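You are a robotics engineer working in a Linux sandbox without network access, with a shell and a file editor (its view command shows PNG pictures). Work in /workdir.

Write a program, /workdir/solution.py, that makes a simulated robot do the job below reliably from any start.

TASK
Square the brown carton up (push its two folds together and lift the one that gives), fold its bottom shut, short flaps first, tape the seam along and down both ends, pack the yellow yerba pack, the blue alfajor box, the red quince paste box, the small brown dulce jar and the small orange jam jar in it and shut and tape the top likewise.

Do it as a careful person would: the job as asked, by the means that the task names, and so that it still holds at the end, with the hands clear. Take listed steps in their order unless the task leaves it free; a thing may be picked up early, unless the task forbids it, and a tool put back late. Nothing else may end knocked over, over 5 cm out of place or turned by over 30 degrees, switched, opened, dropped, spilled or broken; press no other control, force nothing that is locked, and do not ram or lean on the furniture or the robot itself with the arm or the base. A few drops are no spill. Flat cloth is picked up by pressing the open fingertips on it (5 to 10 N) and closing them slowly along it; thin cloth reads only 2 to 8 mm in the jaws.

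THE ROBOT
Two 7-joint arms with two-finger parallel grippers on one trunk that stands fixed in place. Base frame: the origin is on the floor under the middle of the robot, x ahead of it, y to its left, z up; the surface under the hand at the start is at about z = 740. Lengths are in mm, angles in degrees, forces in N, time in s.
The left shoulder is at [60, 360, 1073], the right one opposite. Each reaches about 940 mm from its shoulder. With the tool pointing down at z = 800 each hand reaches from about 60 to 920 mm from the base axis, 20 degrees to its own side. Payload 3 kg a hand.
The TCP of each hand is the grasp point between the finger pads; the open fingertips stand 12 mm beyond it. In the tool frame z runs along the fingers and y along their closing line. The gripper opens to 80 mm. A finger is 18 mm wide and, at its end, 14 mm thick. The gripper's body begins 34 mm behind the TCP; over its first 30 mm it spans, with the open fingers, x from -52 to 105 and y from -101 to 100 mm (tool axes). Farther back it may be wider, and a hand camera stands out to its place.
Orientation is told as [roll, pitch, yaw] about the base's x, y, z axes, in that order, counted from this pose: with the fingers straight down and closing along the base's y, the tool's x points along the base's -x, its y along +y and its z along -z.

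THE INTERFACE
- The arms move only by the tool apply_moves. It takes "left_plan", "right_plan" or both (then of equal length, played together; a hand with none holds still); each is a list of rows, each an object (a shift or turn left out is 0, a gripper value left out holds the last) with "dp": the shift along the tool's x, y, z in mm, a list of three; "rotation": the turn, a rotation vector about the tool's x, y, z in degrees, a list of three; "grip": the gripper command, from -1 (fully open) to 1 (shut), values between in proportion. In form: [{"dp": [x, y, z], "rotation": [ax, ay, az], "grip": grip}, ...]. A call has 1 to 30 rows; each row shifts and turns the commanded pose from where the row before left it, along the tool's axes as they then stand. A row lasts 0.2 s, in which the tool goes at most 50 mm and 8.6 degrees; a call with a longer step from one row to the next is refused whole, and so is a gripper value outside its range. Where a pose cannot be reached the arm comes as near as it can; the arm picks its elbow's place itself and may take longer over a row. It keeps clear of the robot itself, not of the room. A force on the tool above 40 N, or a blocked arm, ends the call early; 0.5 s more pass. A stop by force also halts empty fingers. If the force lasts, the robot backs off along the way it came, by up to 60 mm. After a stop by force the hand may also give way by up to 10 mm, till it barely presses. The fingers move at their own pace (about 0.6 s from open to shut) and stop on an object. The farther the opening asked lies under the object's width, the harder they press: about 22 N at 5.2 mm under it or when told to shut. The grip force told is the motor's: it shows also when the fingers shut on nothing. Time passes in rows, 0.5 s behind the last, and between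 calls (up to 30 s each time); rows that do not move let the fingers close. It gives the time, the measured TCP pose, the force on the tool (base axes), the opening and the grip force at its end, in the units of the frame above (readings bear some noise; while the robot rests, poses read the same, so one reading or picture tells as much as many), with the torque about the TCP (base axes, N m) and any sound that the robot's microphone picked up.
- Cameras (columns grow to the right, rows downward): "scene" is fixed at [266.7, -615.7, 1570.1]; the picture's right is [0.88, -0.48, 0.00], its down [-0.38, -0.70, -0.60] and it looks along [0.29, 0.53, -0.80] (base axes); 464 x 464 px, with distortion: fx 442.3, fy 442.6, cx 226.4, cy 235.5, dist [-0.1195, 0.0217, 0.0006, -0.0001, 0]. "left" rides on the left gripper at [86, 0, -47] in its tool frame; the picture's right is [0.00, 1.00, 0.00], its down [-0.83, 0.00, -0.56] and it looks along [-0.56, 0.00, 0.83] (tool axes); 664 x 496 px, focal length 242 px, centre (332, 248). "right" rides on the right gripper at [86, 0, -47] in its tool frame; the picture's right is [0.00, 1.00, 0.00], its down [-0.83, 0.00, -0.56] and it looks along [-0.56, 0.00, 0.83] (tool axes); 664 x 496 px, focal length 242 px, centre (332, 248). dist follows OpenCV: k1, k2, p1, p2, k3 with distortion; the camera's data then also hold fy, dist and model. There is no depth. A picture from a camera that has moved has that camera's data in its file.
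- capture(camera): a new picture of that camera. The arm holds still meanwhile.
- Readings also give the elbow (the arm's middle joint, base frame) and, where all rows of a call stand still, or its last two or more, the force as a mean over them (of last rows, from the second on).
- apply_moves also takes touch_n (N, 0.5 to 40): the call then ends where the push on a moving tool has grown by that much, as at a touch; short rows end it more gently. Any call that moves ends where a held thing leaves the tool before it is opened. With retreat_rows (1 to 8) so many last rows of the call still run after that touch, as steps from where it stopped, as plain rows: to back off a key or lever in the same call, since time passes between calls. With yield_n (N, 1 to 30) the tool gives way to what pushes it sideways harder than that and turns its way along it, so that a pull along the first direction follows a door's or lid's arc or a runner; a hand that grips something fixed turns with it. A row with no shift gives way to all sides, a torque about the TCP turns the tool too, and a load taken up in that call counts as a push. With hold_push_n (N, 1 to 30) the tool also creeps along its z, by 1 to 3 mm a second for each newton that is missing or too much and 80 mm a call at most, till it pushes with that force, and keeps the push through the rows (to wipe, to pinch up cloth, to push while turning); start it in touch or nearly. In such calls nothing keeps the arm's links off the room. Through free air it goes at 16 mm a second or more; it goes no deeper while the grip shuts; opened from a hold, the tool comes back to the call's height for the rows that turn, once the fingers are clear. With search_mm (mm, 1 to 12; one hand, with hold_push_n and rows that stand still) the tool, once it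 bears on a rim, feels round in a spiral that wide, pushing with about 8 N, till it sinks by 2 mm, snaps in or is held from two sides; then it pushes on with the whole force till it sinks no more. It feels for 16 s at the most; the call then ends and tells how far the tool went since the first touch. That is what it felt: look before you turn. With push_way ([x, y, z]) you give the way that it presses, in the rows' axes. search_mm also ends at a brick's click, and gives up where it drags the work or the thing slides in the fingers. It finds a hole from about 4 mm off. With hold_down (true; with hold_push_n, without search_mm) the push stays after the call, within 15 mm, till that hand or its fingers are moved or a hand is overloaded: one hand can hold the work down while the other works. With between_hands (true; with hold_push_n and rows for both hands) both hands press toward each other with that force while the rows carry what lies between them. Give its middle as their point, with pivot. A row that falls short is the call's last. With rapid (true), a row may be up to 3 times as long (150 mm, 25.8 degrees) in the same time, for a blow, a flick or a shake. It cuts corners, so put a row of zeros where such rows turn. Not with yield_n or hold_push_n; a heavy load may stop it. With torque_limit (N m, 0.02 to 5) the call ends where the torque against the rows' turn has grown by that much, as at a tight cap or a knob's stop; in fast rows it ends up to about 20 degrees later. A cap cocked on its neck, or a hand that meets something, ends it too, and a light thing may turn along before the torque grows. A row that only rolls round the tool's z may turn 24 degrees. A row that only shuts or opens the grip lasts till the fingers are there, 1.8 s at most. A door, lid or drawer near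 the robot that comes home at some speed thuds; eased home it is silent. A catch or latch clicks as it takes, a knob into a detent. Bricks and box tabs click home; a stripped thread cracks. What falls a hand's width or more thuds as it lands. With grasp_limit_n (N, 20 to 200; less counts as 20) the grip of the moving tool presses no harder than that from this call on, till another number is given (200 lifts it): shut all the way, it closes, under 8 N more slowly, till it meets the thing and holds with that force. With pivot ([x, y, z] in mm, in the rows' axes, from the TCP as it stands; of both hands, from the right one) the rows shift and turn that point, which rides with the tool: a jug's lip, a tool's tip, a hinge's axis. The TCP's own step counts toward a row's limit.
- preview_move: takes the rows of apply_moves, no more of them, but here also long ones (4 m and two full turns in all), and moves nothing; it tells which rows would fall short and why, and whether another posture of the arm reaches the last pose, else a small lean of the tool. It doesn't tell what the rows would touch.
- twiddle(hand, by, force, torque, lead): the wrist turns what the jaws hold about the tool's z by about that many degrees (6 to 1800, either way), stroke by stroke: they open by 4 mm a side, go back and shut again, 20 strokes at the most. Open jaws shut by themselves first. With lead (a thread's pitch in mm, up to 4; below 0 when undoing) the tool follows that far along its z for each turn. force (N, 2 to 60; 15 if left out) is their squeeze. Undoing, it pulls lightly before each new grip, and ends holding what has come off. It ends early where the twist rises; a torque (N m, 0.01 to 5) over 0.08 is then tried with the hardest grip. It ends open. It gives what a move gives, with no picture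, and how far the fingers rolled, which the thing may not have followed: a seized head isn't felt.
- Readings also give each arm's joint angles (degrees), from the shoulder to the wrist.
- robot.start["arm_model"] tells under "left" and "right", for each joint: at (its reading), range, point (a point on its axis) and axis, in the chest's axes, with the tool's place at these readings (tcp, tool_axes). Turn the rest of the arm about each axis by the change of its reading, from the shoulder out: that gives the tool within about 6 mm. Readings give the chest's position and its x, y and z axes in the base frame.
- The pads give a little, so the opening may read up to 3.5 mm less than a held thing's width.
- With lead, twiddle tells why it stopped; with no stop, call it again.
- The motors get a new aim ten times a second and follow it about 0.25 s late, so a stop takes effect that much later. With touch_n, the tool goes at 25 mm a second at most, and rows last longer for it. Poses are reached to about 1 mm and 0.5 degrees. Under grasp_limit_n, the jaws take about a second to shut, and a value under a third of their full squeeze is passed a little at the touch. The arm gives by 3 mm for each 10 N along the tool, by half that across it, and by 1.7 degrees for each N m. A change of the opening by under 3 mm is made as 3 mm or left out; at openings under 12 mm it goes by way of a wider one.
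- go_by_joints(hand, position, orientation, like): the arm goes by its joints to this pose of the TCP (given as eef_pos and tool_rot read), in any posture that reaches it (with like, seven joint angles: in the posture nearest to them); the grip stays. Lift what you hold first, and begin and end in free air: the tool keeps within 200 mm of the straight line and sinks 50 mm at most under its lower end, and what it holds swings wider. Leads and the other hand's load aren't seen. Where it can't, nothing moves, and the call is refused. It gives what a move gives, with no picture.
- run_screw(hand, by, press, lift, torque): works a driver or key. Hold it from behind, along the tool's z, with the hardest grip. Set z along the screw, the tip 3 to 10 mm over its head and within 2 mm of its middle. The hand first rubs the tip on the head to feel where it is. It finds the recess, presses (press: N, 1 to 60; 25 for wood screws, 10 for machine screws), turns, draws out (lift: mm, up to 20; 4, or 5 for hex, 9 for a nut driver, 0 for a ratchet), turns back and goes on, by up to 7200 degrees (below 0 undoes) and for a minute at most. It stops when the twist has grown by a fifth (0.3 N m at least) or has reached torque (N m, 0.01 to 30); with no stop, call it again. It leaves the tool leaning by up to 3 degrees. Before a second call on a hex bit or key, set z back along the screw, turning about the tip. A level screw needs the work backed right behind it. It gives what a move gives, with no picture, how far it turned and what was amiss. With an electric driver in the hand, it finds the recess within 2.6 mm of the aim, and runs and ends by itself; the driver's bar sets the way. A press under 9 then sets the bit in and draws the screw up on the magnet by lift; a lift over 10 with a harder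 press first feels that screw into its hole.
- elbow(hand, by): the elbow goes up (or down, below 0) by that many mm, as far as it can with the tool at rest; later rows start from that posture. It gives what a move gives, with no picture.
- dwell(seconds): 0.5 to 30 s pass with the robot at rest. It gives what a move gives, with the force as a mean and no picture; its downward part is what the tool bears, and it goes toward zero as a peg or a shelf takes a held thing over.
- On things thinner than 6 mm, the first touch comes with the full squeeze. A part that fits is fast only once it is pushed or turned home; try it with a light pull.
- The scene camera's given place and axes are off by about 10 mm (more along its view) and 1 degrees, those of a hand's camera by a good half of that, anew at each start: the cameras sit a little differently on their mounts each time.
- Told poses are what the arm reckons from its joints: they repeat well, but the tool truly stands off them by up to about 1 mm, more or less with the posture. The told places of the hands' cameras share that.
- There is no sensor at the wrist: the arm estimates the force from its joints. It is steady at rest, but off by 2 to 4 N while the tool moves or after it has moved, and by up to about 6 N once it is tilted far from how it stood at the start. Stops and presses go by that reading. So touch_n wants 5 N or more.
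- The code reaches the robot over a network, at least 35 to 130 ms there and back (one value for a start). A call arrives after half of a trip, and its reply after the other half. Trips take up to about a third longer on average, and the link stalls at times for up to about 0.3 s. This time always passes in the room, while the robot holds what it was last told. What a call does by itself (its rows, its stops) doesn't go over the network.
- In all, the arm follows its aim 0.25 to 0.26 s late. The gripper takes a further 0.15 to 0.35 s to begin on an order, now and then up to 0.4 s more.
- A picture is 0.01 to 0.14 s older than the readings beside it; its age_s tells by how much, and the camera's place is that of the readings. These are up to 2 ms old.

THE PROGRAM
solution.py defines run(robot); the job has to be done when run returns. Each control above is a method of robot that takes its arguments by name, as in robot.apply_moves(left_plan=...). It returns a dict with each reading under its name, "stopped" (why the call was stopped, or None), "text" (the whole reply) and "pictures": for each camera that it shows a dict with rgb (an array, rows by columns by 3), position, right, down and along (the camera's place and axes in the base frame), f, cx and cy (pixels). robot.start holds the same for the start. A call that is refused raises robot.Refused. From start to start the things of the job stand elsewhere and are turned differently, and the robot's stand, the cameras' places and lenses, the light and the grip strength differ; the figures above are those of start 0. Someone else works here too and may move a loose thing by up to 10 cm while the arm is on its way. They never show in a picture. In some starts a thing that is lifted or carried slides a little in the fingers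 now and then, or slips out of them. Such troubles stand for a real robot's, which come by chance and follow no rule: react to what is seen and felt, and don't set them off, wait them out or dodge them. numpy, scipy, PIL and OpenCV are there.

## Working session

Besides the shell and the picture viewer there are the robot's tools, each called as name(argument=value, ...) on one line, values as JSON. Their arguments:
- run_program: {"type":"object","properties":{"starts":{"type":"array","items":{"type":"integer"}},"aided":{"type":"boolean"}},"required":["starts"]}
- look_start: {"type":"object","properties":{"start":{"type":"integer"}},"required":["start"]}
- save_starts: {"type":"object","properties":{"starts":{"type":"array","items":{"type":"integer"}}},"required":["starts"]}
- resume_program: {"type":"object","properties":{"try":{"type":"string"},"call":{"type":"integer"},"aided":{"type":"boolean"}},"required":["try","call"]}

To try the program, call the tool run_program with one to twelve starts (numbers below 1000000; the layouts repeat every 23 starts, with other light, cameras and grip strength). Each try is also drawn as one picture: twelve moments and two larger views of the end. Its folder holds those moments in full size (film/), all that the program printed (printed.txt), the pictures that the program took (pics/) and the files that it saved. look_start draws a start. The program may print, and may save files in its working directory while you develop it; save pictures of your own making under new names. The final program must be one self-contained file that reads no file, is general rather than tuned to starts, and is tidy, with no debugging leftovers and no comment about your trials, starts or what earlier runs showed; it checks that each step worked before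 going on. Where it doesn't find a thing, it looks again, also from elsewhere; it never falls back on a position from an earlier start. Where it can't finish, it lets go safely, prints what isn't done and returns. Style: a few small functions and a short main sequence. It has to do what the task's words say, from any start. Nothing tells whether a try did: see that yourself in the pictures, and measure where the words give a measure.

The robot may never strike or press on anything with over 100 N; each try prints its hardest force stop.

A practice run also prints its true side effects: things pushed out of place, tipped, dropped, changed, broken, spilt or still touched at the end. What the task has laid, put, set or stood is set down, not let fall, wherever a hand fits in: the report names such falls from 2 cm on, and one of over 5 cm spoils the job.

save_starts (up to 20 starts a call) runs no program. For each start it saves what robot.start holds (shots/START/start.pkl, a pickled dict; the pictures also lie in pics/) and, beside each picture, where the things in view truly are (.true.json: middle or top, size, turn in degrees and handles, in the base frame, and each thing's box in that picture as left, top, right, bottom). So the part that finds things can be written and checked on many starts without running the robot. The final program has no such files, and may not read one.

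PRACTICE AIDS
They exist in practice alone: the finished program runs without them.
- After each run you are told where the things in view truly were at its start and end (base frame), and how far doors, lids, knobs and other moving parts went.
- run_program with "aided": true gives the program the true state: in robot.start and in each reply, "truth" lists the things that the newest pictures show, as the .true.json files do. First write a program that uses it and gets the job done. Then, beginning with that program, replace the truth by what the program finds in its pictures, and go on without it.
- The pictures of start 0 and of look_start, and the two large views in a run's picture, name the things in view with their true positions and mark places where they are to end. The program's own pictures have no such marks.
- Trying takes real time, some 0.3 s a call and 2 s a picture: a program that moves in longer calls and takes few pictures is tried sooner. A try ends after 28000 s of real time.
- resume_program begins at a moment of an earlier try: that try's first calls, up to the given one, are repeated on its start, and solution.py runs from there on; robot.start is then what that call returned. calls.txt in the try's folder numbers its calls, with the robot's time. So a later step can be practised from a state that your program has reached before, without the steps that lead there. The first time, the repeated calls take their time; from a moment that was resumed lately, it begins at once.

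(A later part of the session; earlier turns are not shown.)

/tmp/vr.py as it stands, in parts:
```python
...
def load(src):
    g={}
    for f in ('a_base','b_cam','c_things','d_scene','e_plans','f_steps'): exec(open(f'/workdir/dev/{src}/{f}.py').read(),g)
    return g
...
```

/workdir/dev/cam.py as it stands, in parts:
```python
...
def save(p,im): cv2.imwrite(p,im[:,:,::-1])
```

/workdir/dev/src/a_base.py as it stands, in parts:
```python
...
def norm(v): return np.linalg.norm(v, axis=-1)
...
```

```bash
cd /workdir/runs/094_start1020/pics; ls | grep png | head -30 | tr '\n' ' '; python3 - <<'E'
from PIL import Image
fs=['742_left','751_left','756_left','780_left','789_left','807_left']
W=Image.new('RGB',(3*443,2*331))
for k,f in enumerate(fs): W.paste(Image.open(f+'.png').resize((443,331)),(k%3*443,k//3*331))
W.save('/workdir/dev/a.png')
E
```

```text
000_left.png 000_right.png 000_scene.png 007_left.png 008_right.png 019_left.png 020_right.png 030_left.png 031_right.png 042_left.png 043_right.png 051_left.png 052_right.png 058_left.png 059_right.png 066_left.png 067_right.png 079_left.png 080_right.png 089_left.png 090_right.png 101_left.png 102_right.png 111_left.png 112_right.png 118_left.png 119_right.png 126_left.png 127_right.png 137_left.png 
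```

View /workdir/dev/a.png

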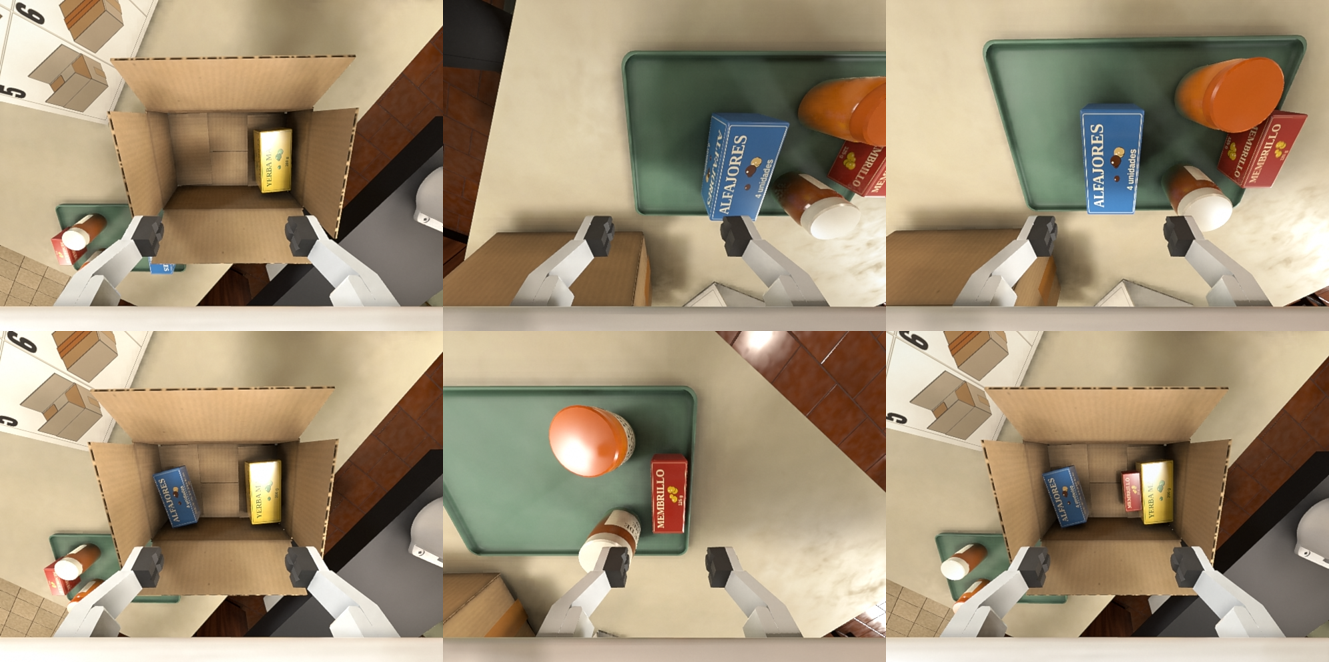

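```bash
cd /workdir/runs/094_start1020/pics; python3 - <<'E'
from PIL import Image
fs=['818_left','845_left','875_left','019_left','030_left','042_left']
W=Image.new('RGB',(3*443,2*331))
for k,f in enumerate(fs): W.paste(Image.open(f+'.png').resize((443,331)),(k%3*443,k//3*331))
W.save('/workdir/dev/a.png')
E
cat 845_left.json | head -c 600; echo; sed -n '745,790p' ../calls.txt | tr '\n' ';' | cut -c1-1200
```

```text
{"position": [580.5, -200.6, 1080.5], "right": [-0.814, -0.5809, 0.0052], "down": [-0.5565, 0.7823, 0.2799], "along": [-0.1667, 0.2249, -0.96], "f": 241.5, "cx": 332.0, "cy": 248.0, "age_s": 0.043}
745 1085.9 s apply_moves;746 1088.4 s apply_moves;747 1090.0 s apply_moves;748 1090.1 s capture;749 1090.3 s capture;750 1092.2 s apply_moves;751 1093.9 s go_by_joints;752 1095.5 s go_by_joints;753 1097.1 s go_by_joints;754 1098.8 s go_by_joints;755 1100.3 s go_by_joints;756 1101.8 s go_by_joints;757 1102.6 s apply_moves;758 1102.8 s capture;759 1106.7 s apply_moves;760 1108.5 s apply_moves;761 1110.5 s apply_moves;762 1112.1 s dwell;763 1113.2 s apply_moves;764 1114.6 s apply_moves;765 1115.8 s apply_moves;766 1116.7 s apply_moves;767 1117.9 s apply_moves;768 1120.7 s apply_moves;769 1121.6 s apply_moves;770 1123.2 s apply_moves;771 1124.7 s go_by_joints;772 1126.2 s go_by_joints;773 1127.6 s go_by_joints;774 1129.1 s go_by_joints;775 1130.0 s go_by_joints;776 1130.8 s apply_moves;777 1131.0 s capture;778 1131.1 s capture;779 1132.3 s apply_moves;780 1133.8 s go_by_joints;781 1135.3 s go_by_joints;782 1136.7 s go_by_joints;783 1137.6 s apply_moves;784 1138.4 s apply_moves;785 1138.5 s capture;786 1138.7 s capture;787 1140.4 s apply_moves;788 1142.0 s go_by_joints;789 1143.5 s go_by_joints;790 1145.1 s go_by_joints;
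```

View /workdir/dev/a.png

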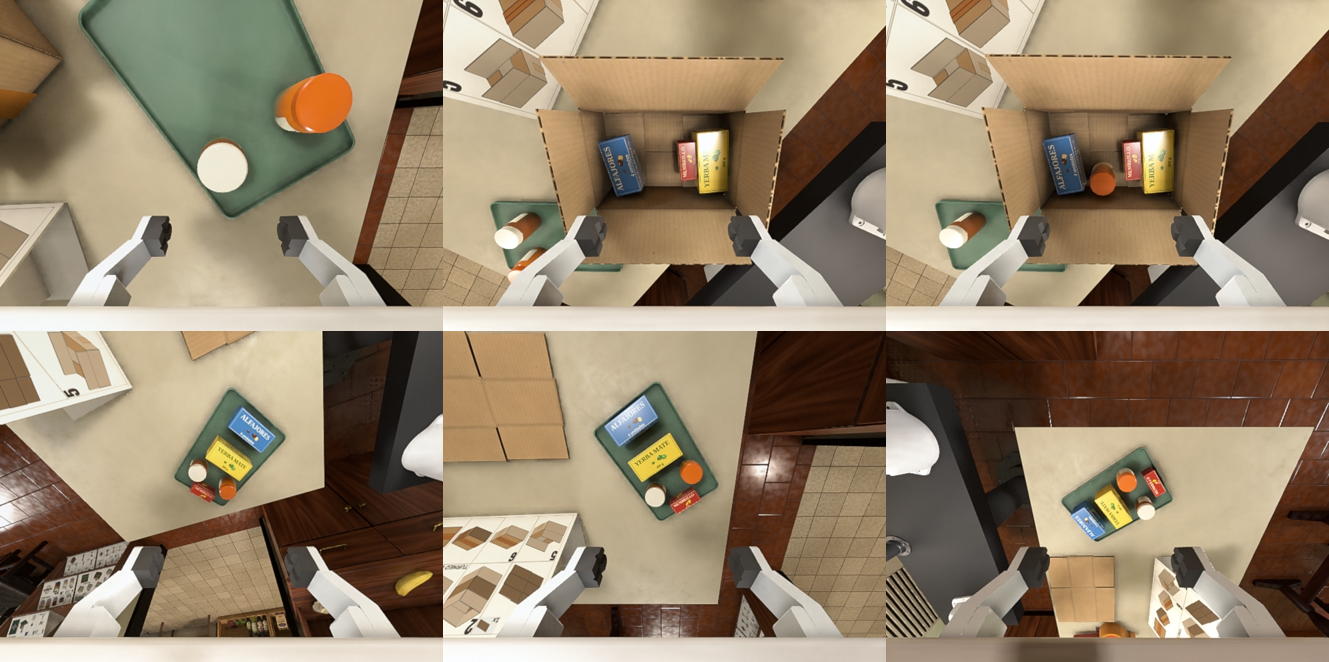

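View /workdir/runs/094_start1019/film.png

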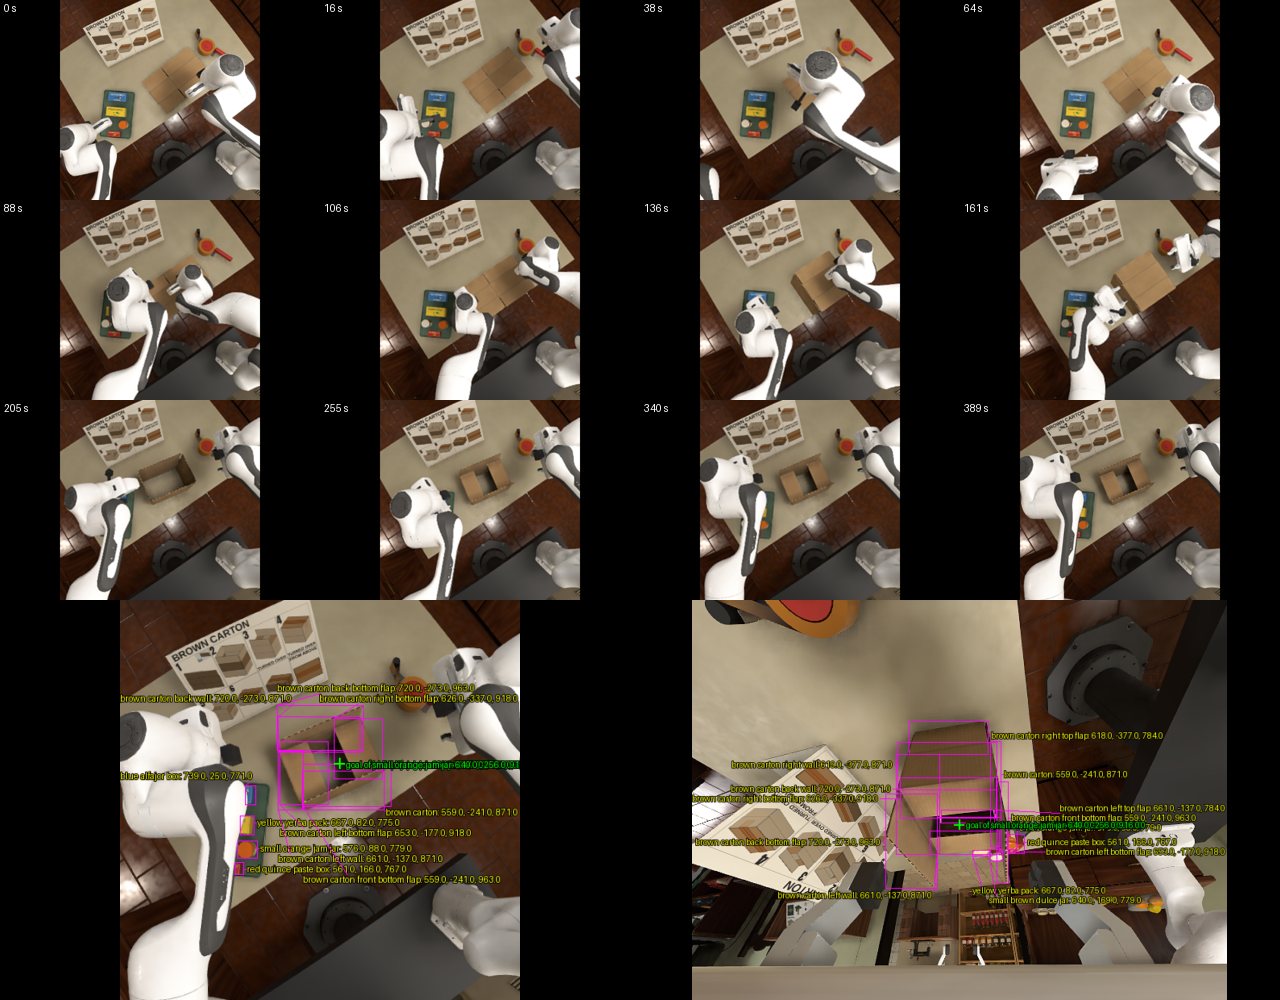

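```bash
cd /workdir/runs; for r in $(ls -d 0[789]*_start7 0[789]*_start53 2>/dev/null); do echo $r $(grep SITE $r/log.txt | tr -s ' ' | tr '\n' ' '); done; python3 -c "
import json;print(json.load(open('../dev/layouts.json'))['7'])"; cd ../dev; export OMP_NUM_THREADS=1; python3 mock.py 7
```

```text
079_start7 SITE [ 577. -252. -1.] SITE [ 581. -256. 0.] SITE [ 641. -258. 81.] SITE [ 577. -196. 24.]
081_start7
082_start7 SITE [ 577. -252. -1.] SITE [ 582. -255. 0.] SITE [ 641. -258. 81.] SITE [ 577. -196. 24.] SITE [ 583. -211. 20.] SITE [ 575. -192. 27.]
083_start7
084_start7 SITE [ 577. -252. -1.] SITE [ 583. -255. 0.] SITE [ 641. -258. 81.] SITE [ 577. -196. 24.] SITE [ 583. -211. 20.] SITE [ 575. -192. 27.]
090_start53 SITE [ 576. -252. -1.] SITE [ 582. -256. 0.] SITE [ 616. -251. 75.] SITE [ 567. -194. 26.] SITE [ 582. -211. 20.] SITE [ 570. -218. 27.]
{'edge': 446, 'leaflet': [931, -233, -7], 'carton': [621.0, -280.0, 4.0], 'yerba pack': [667.0, 82.0, -128.0], 'alfajor box': [739.0, 25.0, -128.0], 'quince box': [561.0, 166.0, -128.0], 'dulce jar': [640.0, 169.0, -128.0], 'jam jar': [576.0, 88.0, -128.0], 'tape gun': [670.0, -659.0, 22.0], 'tray': [656.0, 90.0, -128.0]}
7 446  (576 -252 -1) g36 m[27,24] 1s  (576 -252 -1) g36 m[27,24] 1s  (616 -251 75) g26 m[13,28] 2s  (567 -194 26) g36 m[15,30] 9s  (582 -211 20) g34 m[20] 1s cage0:24/122  (570 -218 27) g51 m[18,29,20,32,22] 7s H (-16, 8, -1)The carton is packed and taped.
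{} 25s
```

```bash
cd /workdir/runs; grep -H "RETRY" 0[789]*/log.txt | grep -v "left the tool" | sed -E 's/log.txt:RETRY [0-9]+//; s/in row [0-9]+//' | cut -c1-90 | awk '{r=$1; $1=""; c[$0]++; if(!(r $0 in s)){s[r $0]=1; l[$0]=l[$0] " " r}} END{for(k in c) print c[k] k ":" l[k]}' | sed 's/_start/s/g; s,/,,g' | cut -c1-260; python3 - <<'E'
import glob,re,numpy as np
for f in sorted(glob.glob('0[789]*/log.txt')):
    last={}; step=0; prev=''
    for l in open(f):
        if l.startswith('STEP'): step=int(l.split()[1])
        if l.startswith('RETRY'): prev=l
        m=re.match(r'F (\d+) ([a-z ]+) \[ *(-?\d+)\.? +(-?\d+)\.? +(-?\d+)',l)
        if m and m[2]!='carton':
            p=np.array([int(m[3]),int(m[4])])
            if m[2] in last and np.linalg.norm(p-last[m[2]])>25: print(f[:11],step,m[2],p-last[m[2]],'slip' if 'left the' in prev else '',end='; ')
            last[m[2]]=p
E
```

```text
5 the dulce jar is not where it was seen: 078s1 078s22
3 no tape holds the flaps along the seam and down both ends: 088s56
54 stopped (left hand): the force on the tool changed by as much as was asked;: 084s39 084s44 084s64 086s39 088s27 088s44 088s82 090s27 090s44 090s49 090s50 090s51 090s52 090s53 093s69
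34 a place is out of reach: 076s16 078s18 079s23 082s59 088s44 088s47 088s49 088s82 090s44
1 stopped (right hand): the force on the tool passed its limit at 40 N (the rea: 074s9
1 stopped (right hand): the force on the tool passed its limit at 54 N (the re: 072s17
1 stopped (left hand): the force on the tool passed its limit at 49 N (the read: 079s7
5 the tape does not run along the seam and down both ends: 079s23 079s24
4 a short bottom flap has not stayed down: 076s18
1 stopped (right hand): the force on the tool passed its limit at 51 N (the re: 072s17
1 stopped (right hand): the force on the tool passed its limit at 52 N (the re: 072s17
1 stopped (right hand): the arm was blocked (hand on something outside); the c: 072s15
21 a place is out of the left arm's reach: 072s14 072s16 074s14 074s16 074s17 074s18
7 the fingers have missed the alfajor box: 076s22 087s39
3 stopped (right hand): the force on the tool passed its limit at 40 N (the re: 074s17 079s40 082s32
4 the tape does not reach down both ends: 070s0
13 the carton has not followed the hands: 076s10 076s17 076s21 076s3
1 stopped (left hand): the force on the tool passed its limit at 41 N (the rea: 074s17
1 stopped (left hand): the force on the tool passed its limit at 46 N (the rea: 072s15
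3 stopped (left hand): the force on the tool passed its limit at 40 N (the rea: 072s12 078s18 078s21
6 stopped (left hand): the force on the tool changed by as much as was asked; t: 082s7
1 stopped (right hand): the force on the tool passed its limit at 46 N (the re: 072s17
1 stopped (left hand): the arm was blocked (hand on something outside); the co: 088s66
5 the right arm finds no free way: 076s17 078s17
4 stopped (left hand): the arm was blocked; the commanded pose is now the meas: 072s15
32 an arm fell short of its aim: 074s15 074s17 074s18 074s19 074s20 074s3 074s9 078s1 078s18 079s40
1 stopped (left hand): the force on the tool passed its limit at 51 N (the read: 079s7
1 stopped (left hand): the force on the tool passed its limit at 53 N (the read: 079s7
1 stopped (left hand): the force on the tool passed its limit at 48 N (the read: 079s7
10 the tape gun is not to be found: 076s14 076s17 088s82
074_start1/ 11 alfajor box [ 51 -27] ; 074_start17 6 tape gun [15 27] ; 074_start17 6 tape gun [ 20 -35] ; 074_start4/ 11 alfajor box [38 35] ; 078_start1/ 13 quince box [-99  45] ; 078_start1/ 14 dulce jar [-154   68] ; 078_start1/ 15 jam jar [-147   67] ; 078_start10 6 tape gun [28 11] slip; 078_start10 17 tape gun [-23 -11] slip; 078_start18 13 quince box [ 61 -16] ; 078_start21 12 alfajor box [ 42 -61] ; 078_start21 15 jam jar [-49  54] ; 078_start22 12 alfajor box [-86  16] ; 079_start21 15 jam jar [-52  50] ; 079_start22 12 alfajor box [-82   7] ; 079_start35 17 tape gun [ 53 -28] slip; 079_start41 13 quince box [-61  50] ; 079_start41 13 quince box [-23 -20] ; 079_start41 14 dulce jar [-85  35] ; 079_start41 15 jam jar [-158    0] ; 082_start59 6 tape gun [246 355] slip; 084_start45 12 alfajor box [-83  16] ; 084_start64 13 quince box [-84   1] ; 084_start64 14 dulce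 jar [-98  26] ; 084_start64 15 jam jar [-178    8] ; 087_start39 12 alfajor box [-15  97] ; 088_start44 15 jam jar [-55  47] ; 090_start44 15 jam jar [-54  49] ; 090_start53 17 tape gun [149 123] slip; 090_start82 12 alfajor box [-38  44] ; 093_start27 14 dulce jar [-61 -28] ; 093_start27 15 jam jar [ -66 -139] ; 093_start44 15 jam jar [-56  45] ; 093_start68 12 alfajor box [-88  17] ; 093_start70 13 quince box [-103   42] ; 093_start70 14 dulce jar [-156   67] ; 093_start70 15 jam jar [-150   71] ; 
```

View /workdir/runs/094_start1031/film.png

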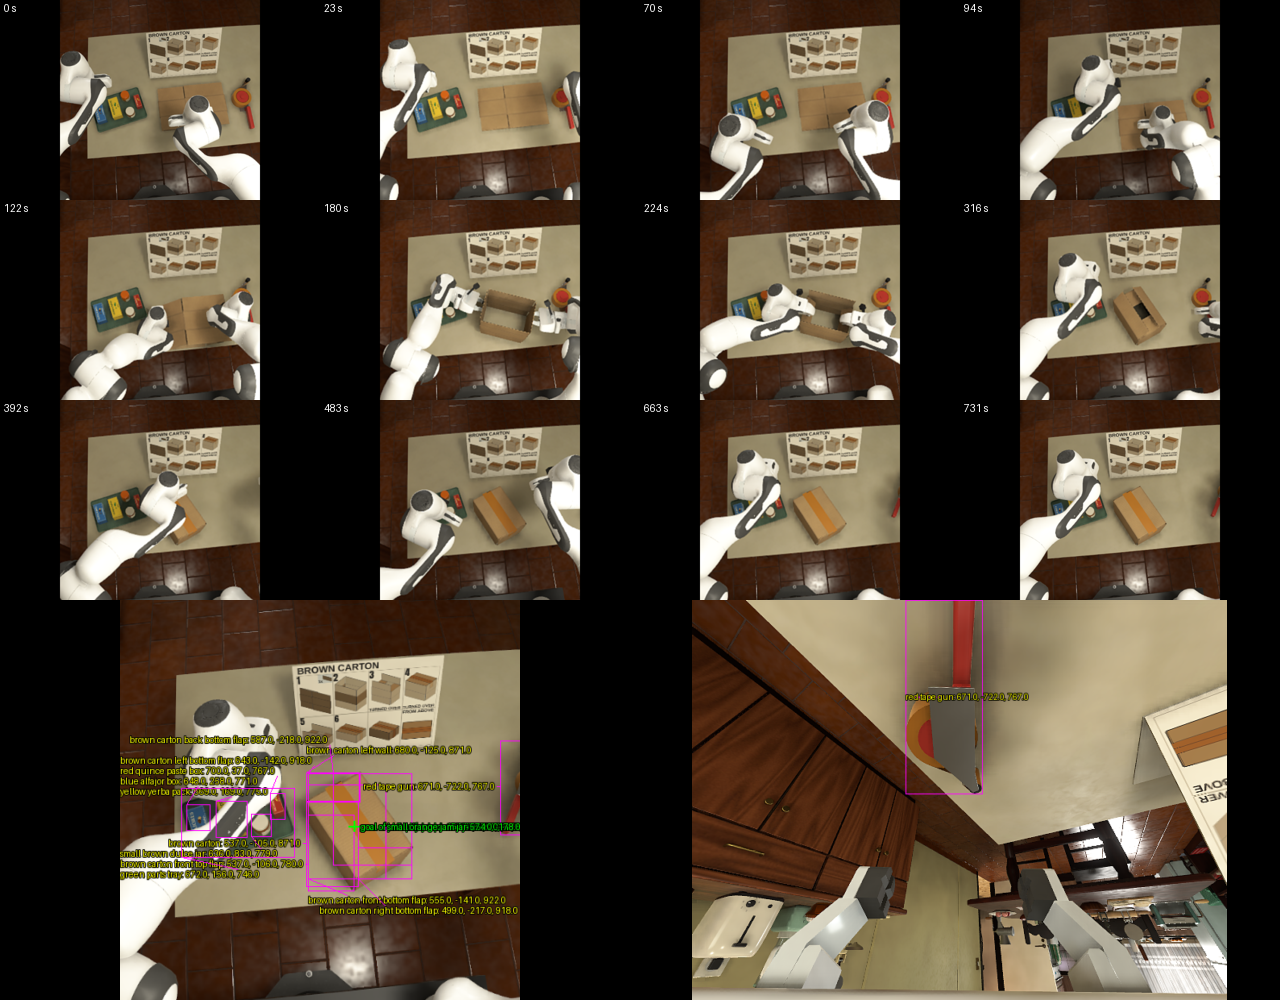

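```bash
cd /workdir/runs; python3 - <<'E'
import glob,re,numpy as np
np.set_printoptions(suppress=True,precision=1,linewidth=200)
rows=[]
for f in sorted(glob.glob('08[2-9]*/log.txt')+glob.glob('09[03]*/log.txt')):
    seq=[]
    def flush():
        if len(seq)>=3: rows.append((f[:11],np.array(seq)))
        seq.clear()
    for l in open(f):
        if l.startswith('STEP') or l.startswith('RETRY'): flush()
        if l.startswith('G '):
            v=[float(x) for x in re.findall(r'-?\d+\.?\d*',l)]; seq.append(v[1:8])
    flush()
print(len(rows))
first=np.array([s[0] for _,s in rows]); last=np.array([s[-1] for _,s in rows])
print('first median',np.median(first,0),'\nlast median',np.median(last,0)); 
m=np.median(first,0); ml=np.median(last,0)
for n,s in rows:
    if np.abs(s[0]-m)[:6].max()>4 or np.abs(s[-1]-ml)[:6].max()>9: print(n,s[0],s[-1])
E
sed -n '/^2[0-9][0-9] /p' 094_start1031/calls.txt | sed -n '10,50p' | tr '\n' ';'
```

```text
111
first median [-0.7  2.2 -0.2 -0.3 -2.9 -1.5 33. ] 
last median [ 0.8 -0.9  0.4 -0.4  1.9 -2.2 33. ]
090_start52 [-4.9  1.2 -0.3 -4.7 -1.9 -1.3 36.7] [-5.   0.1 -0.4 -5.7  0.8 -2.7 37.5]
209 315.7 s apply_moves;210 317.7 s apply_moves;211 318.5 s apply_moves;212 322.9 s apply_moves;213 324.5 s go_by_joints;214 326.1 s go_by_joints;215 327.7 s go_by_joints;216 329.2 s go_by_joints;217 330.6 s go_by_joints;218 331.9 s go_by_joints;219 332.7 s apply_moves;220 332.8 s capture;221 332.9 s capture;222 334.6 s apply_moves;223 336.8 s apply_moves;224 340.2 s apply_moves;225 343.2 s apply_moves;226 345.6 s apply_moves;227 348.2 s apply_moves;228 349.0 s apply_moves;229 351.4 s apply_moves;230 355.2 s apply_moves;231 361.8 s apply_moves;232 363.2 s apply_moves;233 366.6 s apply_moves;234 367.9 s apply_moves;235 371.5 s apply_moves;236 373.7 s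 apply_moves;237 377.6 s apply_moves;238 380.7 s apply_moves;239 382.7 s apply_moves;240 386.9 s apply_moves;241 388.4 s dwell;242 389.2 s apply_moves;243 390.4 s apply_moves;244 391.6 s apply_moves;245 392.8 s apply_moves;246 393.8 s apply_moves;247 394.6 s apply_moves;248 395.4 s apply_moves;249 396.6 s apply_moves;
```

```bash
cd /workdir/runs/094_start1030/pics; ls | grep png | tail -24 | tr '\n' ' '; python3 - <<'E'
from PIL import Image
import glob
fs=sorted(glob.glob('*.png'))
L=[f for f in fs[-22:] ]
W=Image.new('RGB',(4*332,3*248))
from PIL import ImageDraw
for k,f in enumerate(L[3:13]+L[-2:]):
    im=Image.open(f).crop((166,40,498,288)); ImageDraw.Draw(im).text((3,3),f,fill='blue'); W.paste(im,(k%4*332,k//4*248))
W.save('/workdir/dev/a.png')
E
```

```text
695_left.png 696_right.png 701_right.png 714_left.png 715_right.png 751_left.png 752_right.png 757_left.png 758_right.png 765_left.png 766_right.png 778_left.png 779_right.png 785_left.png 786_right.png 792_left.png 793_right.png 800_left.png 801_right.png 807_right.png 819_left.png 820_right.png 857_left.png 858_right.png 
```

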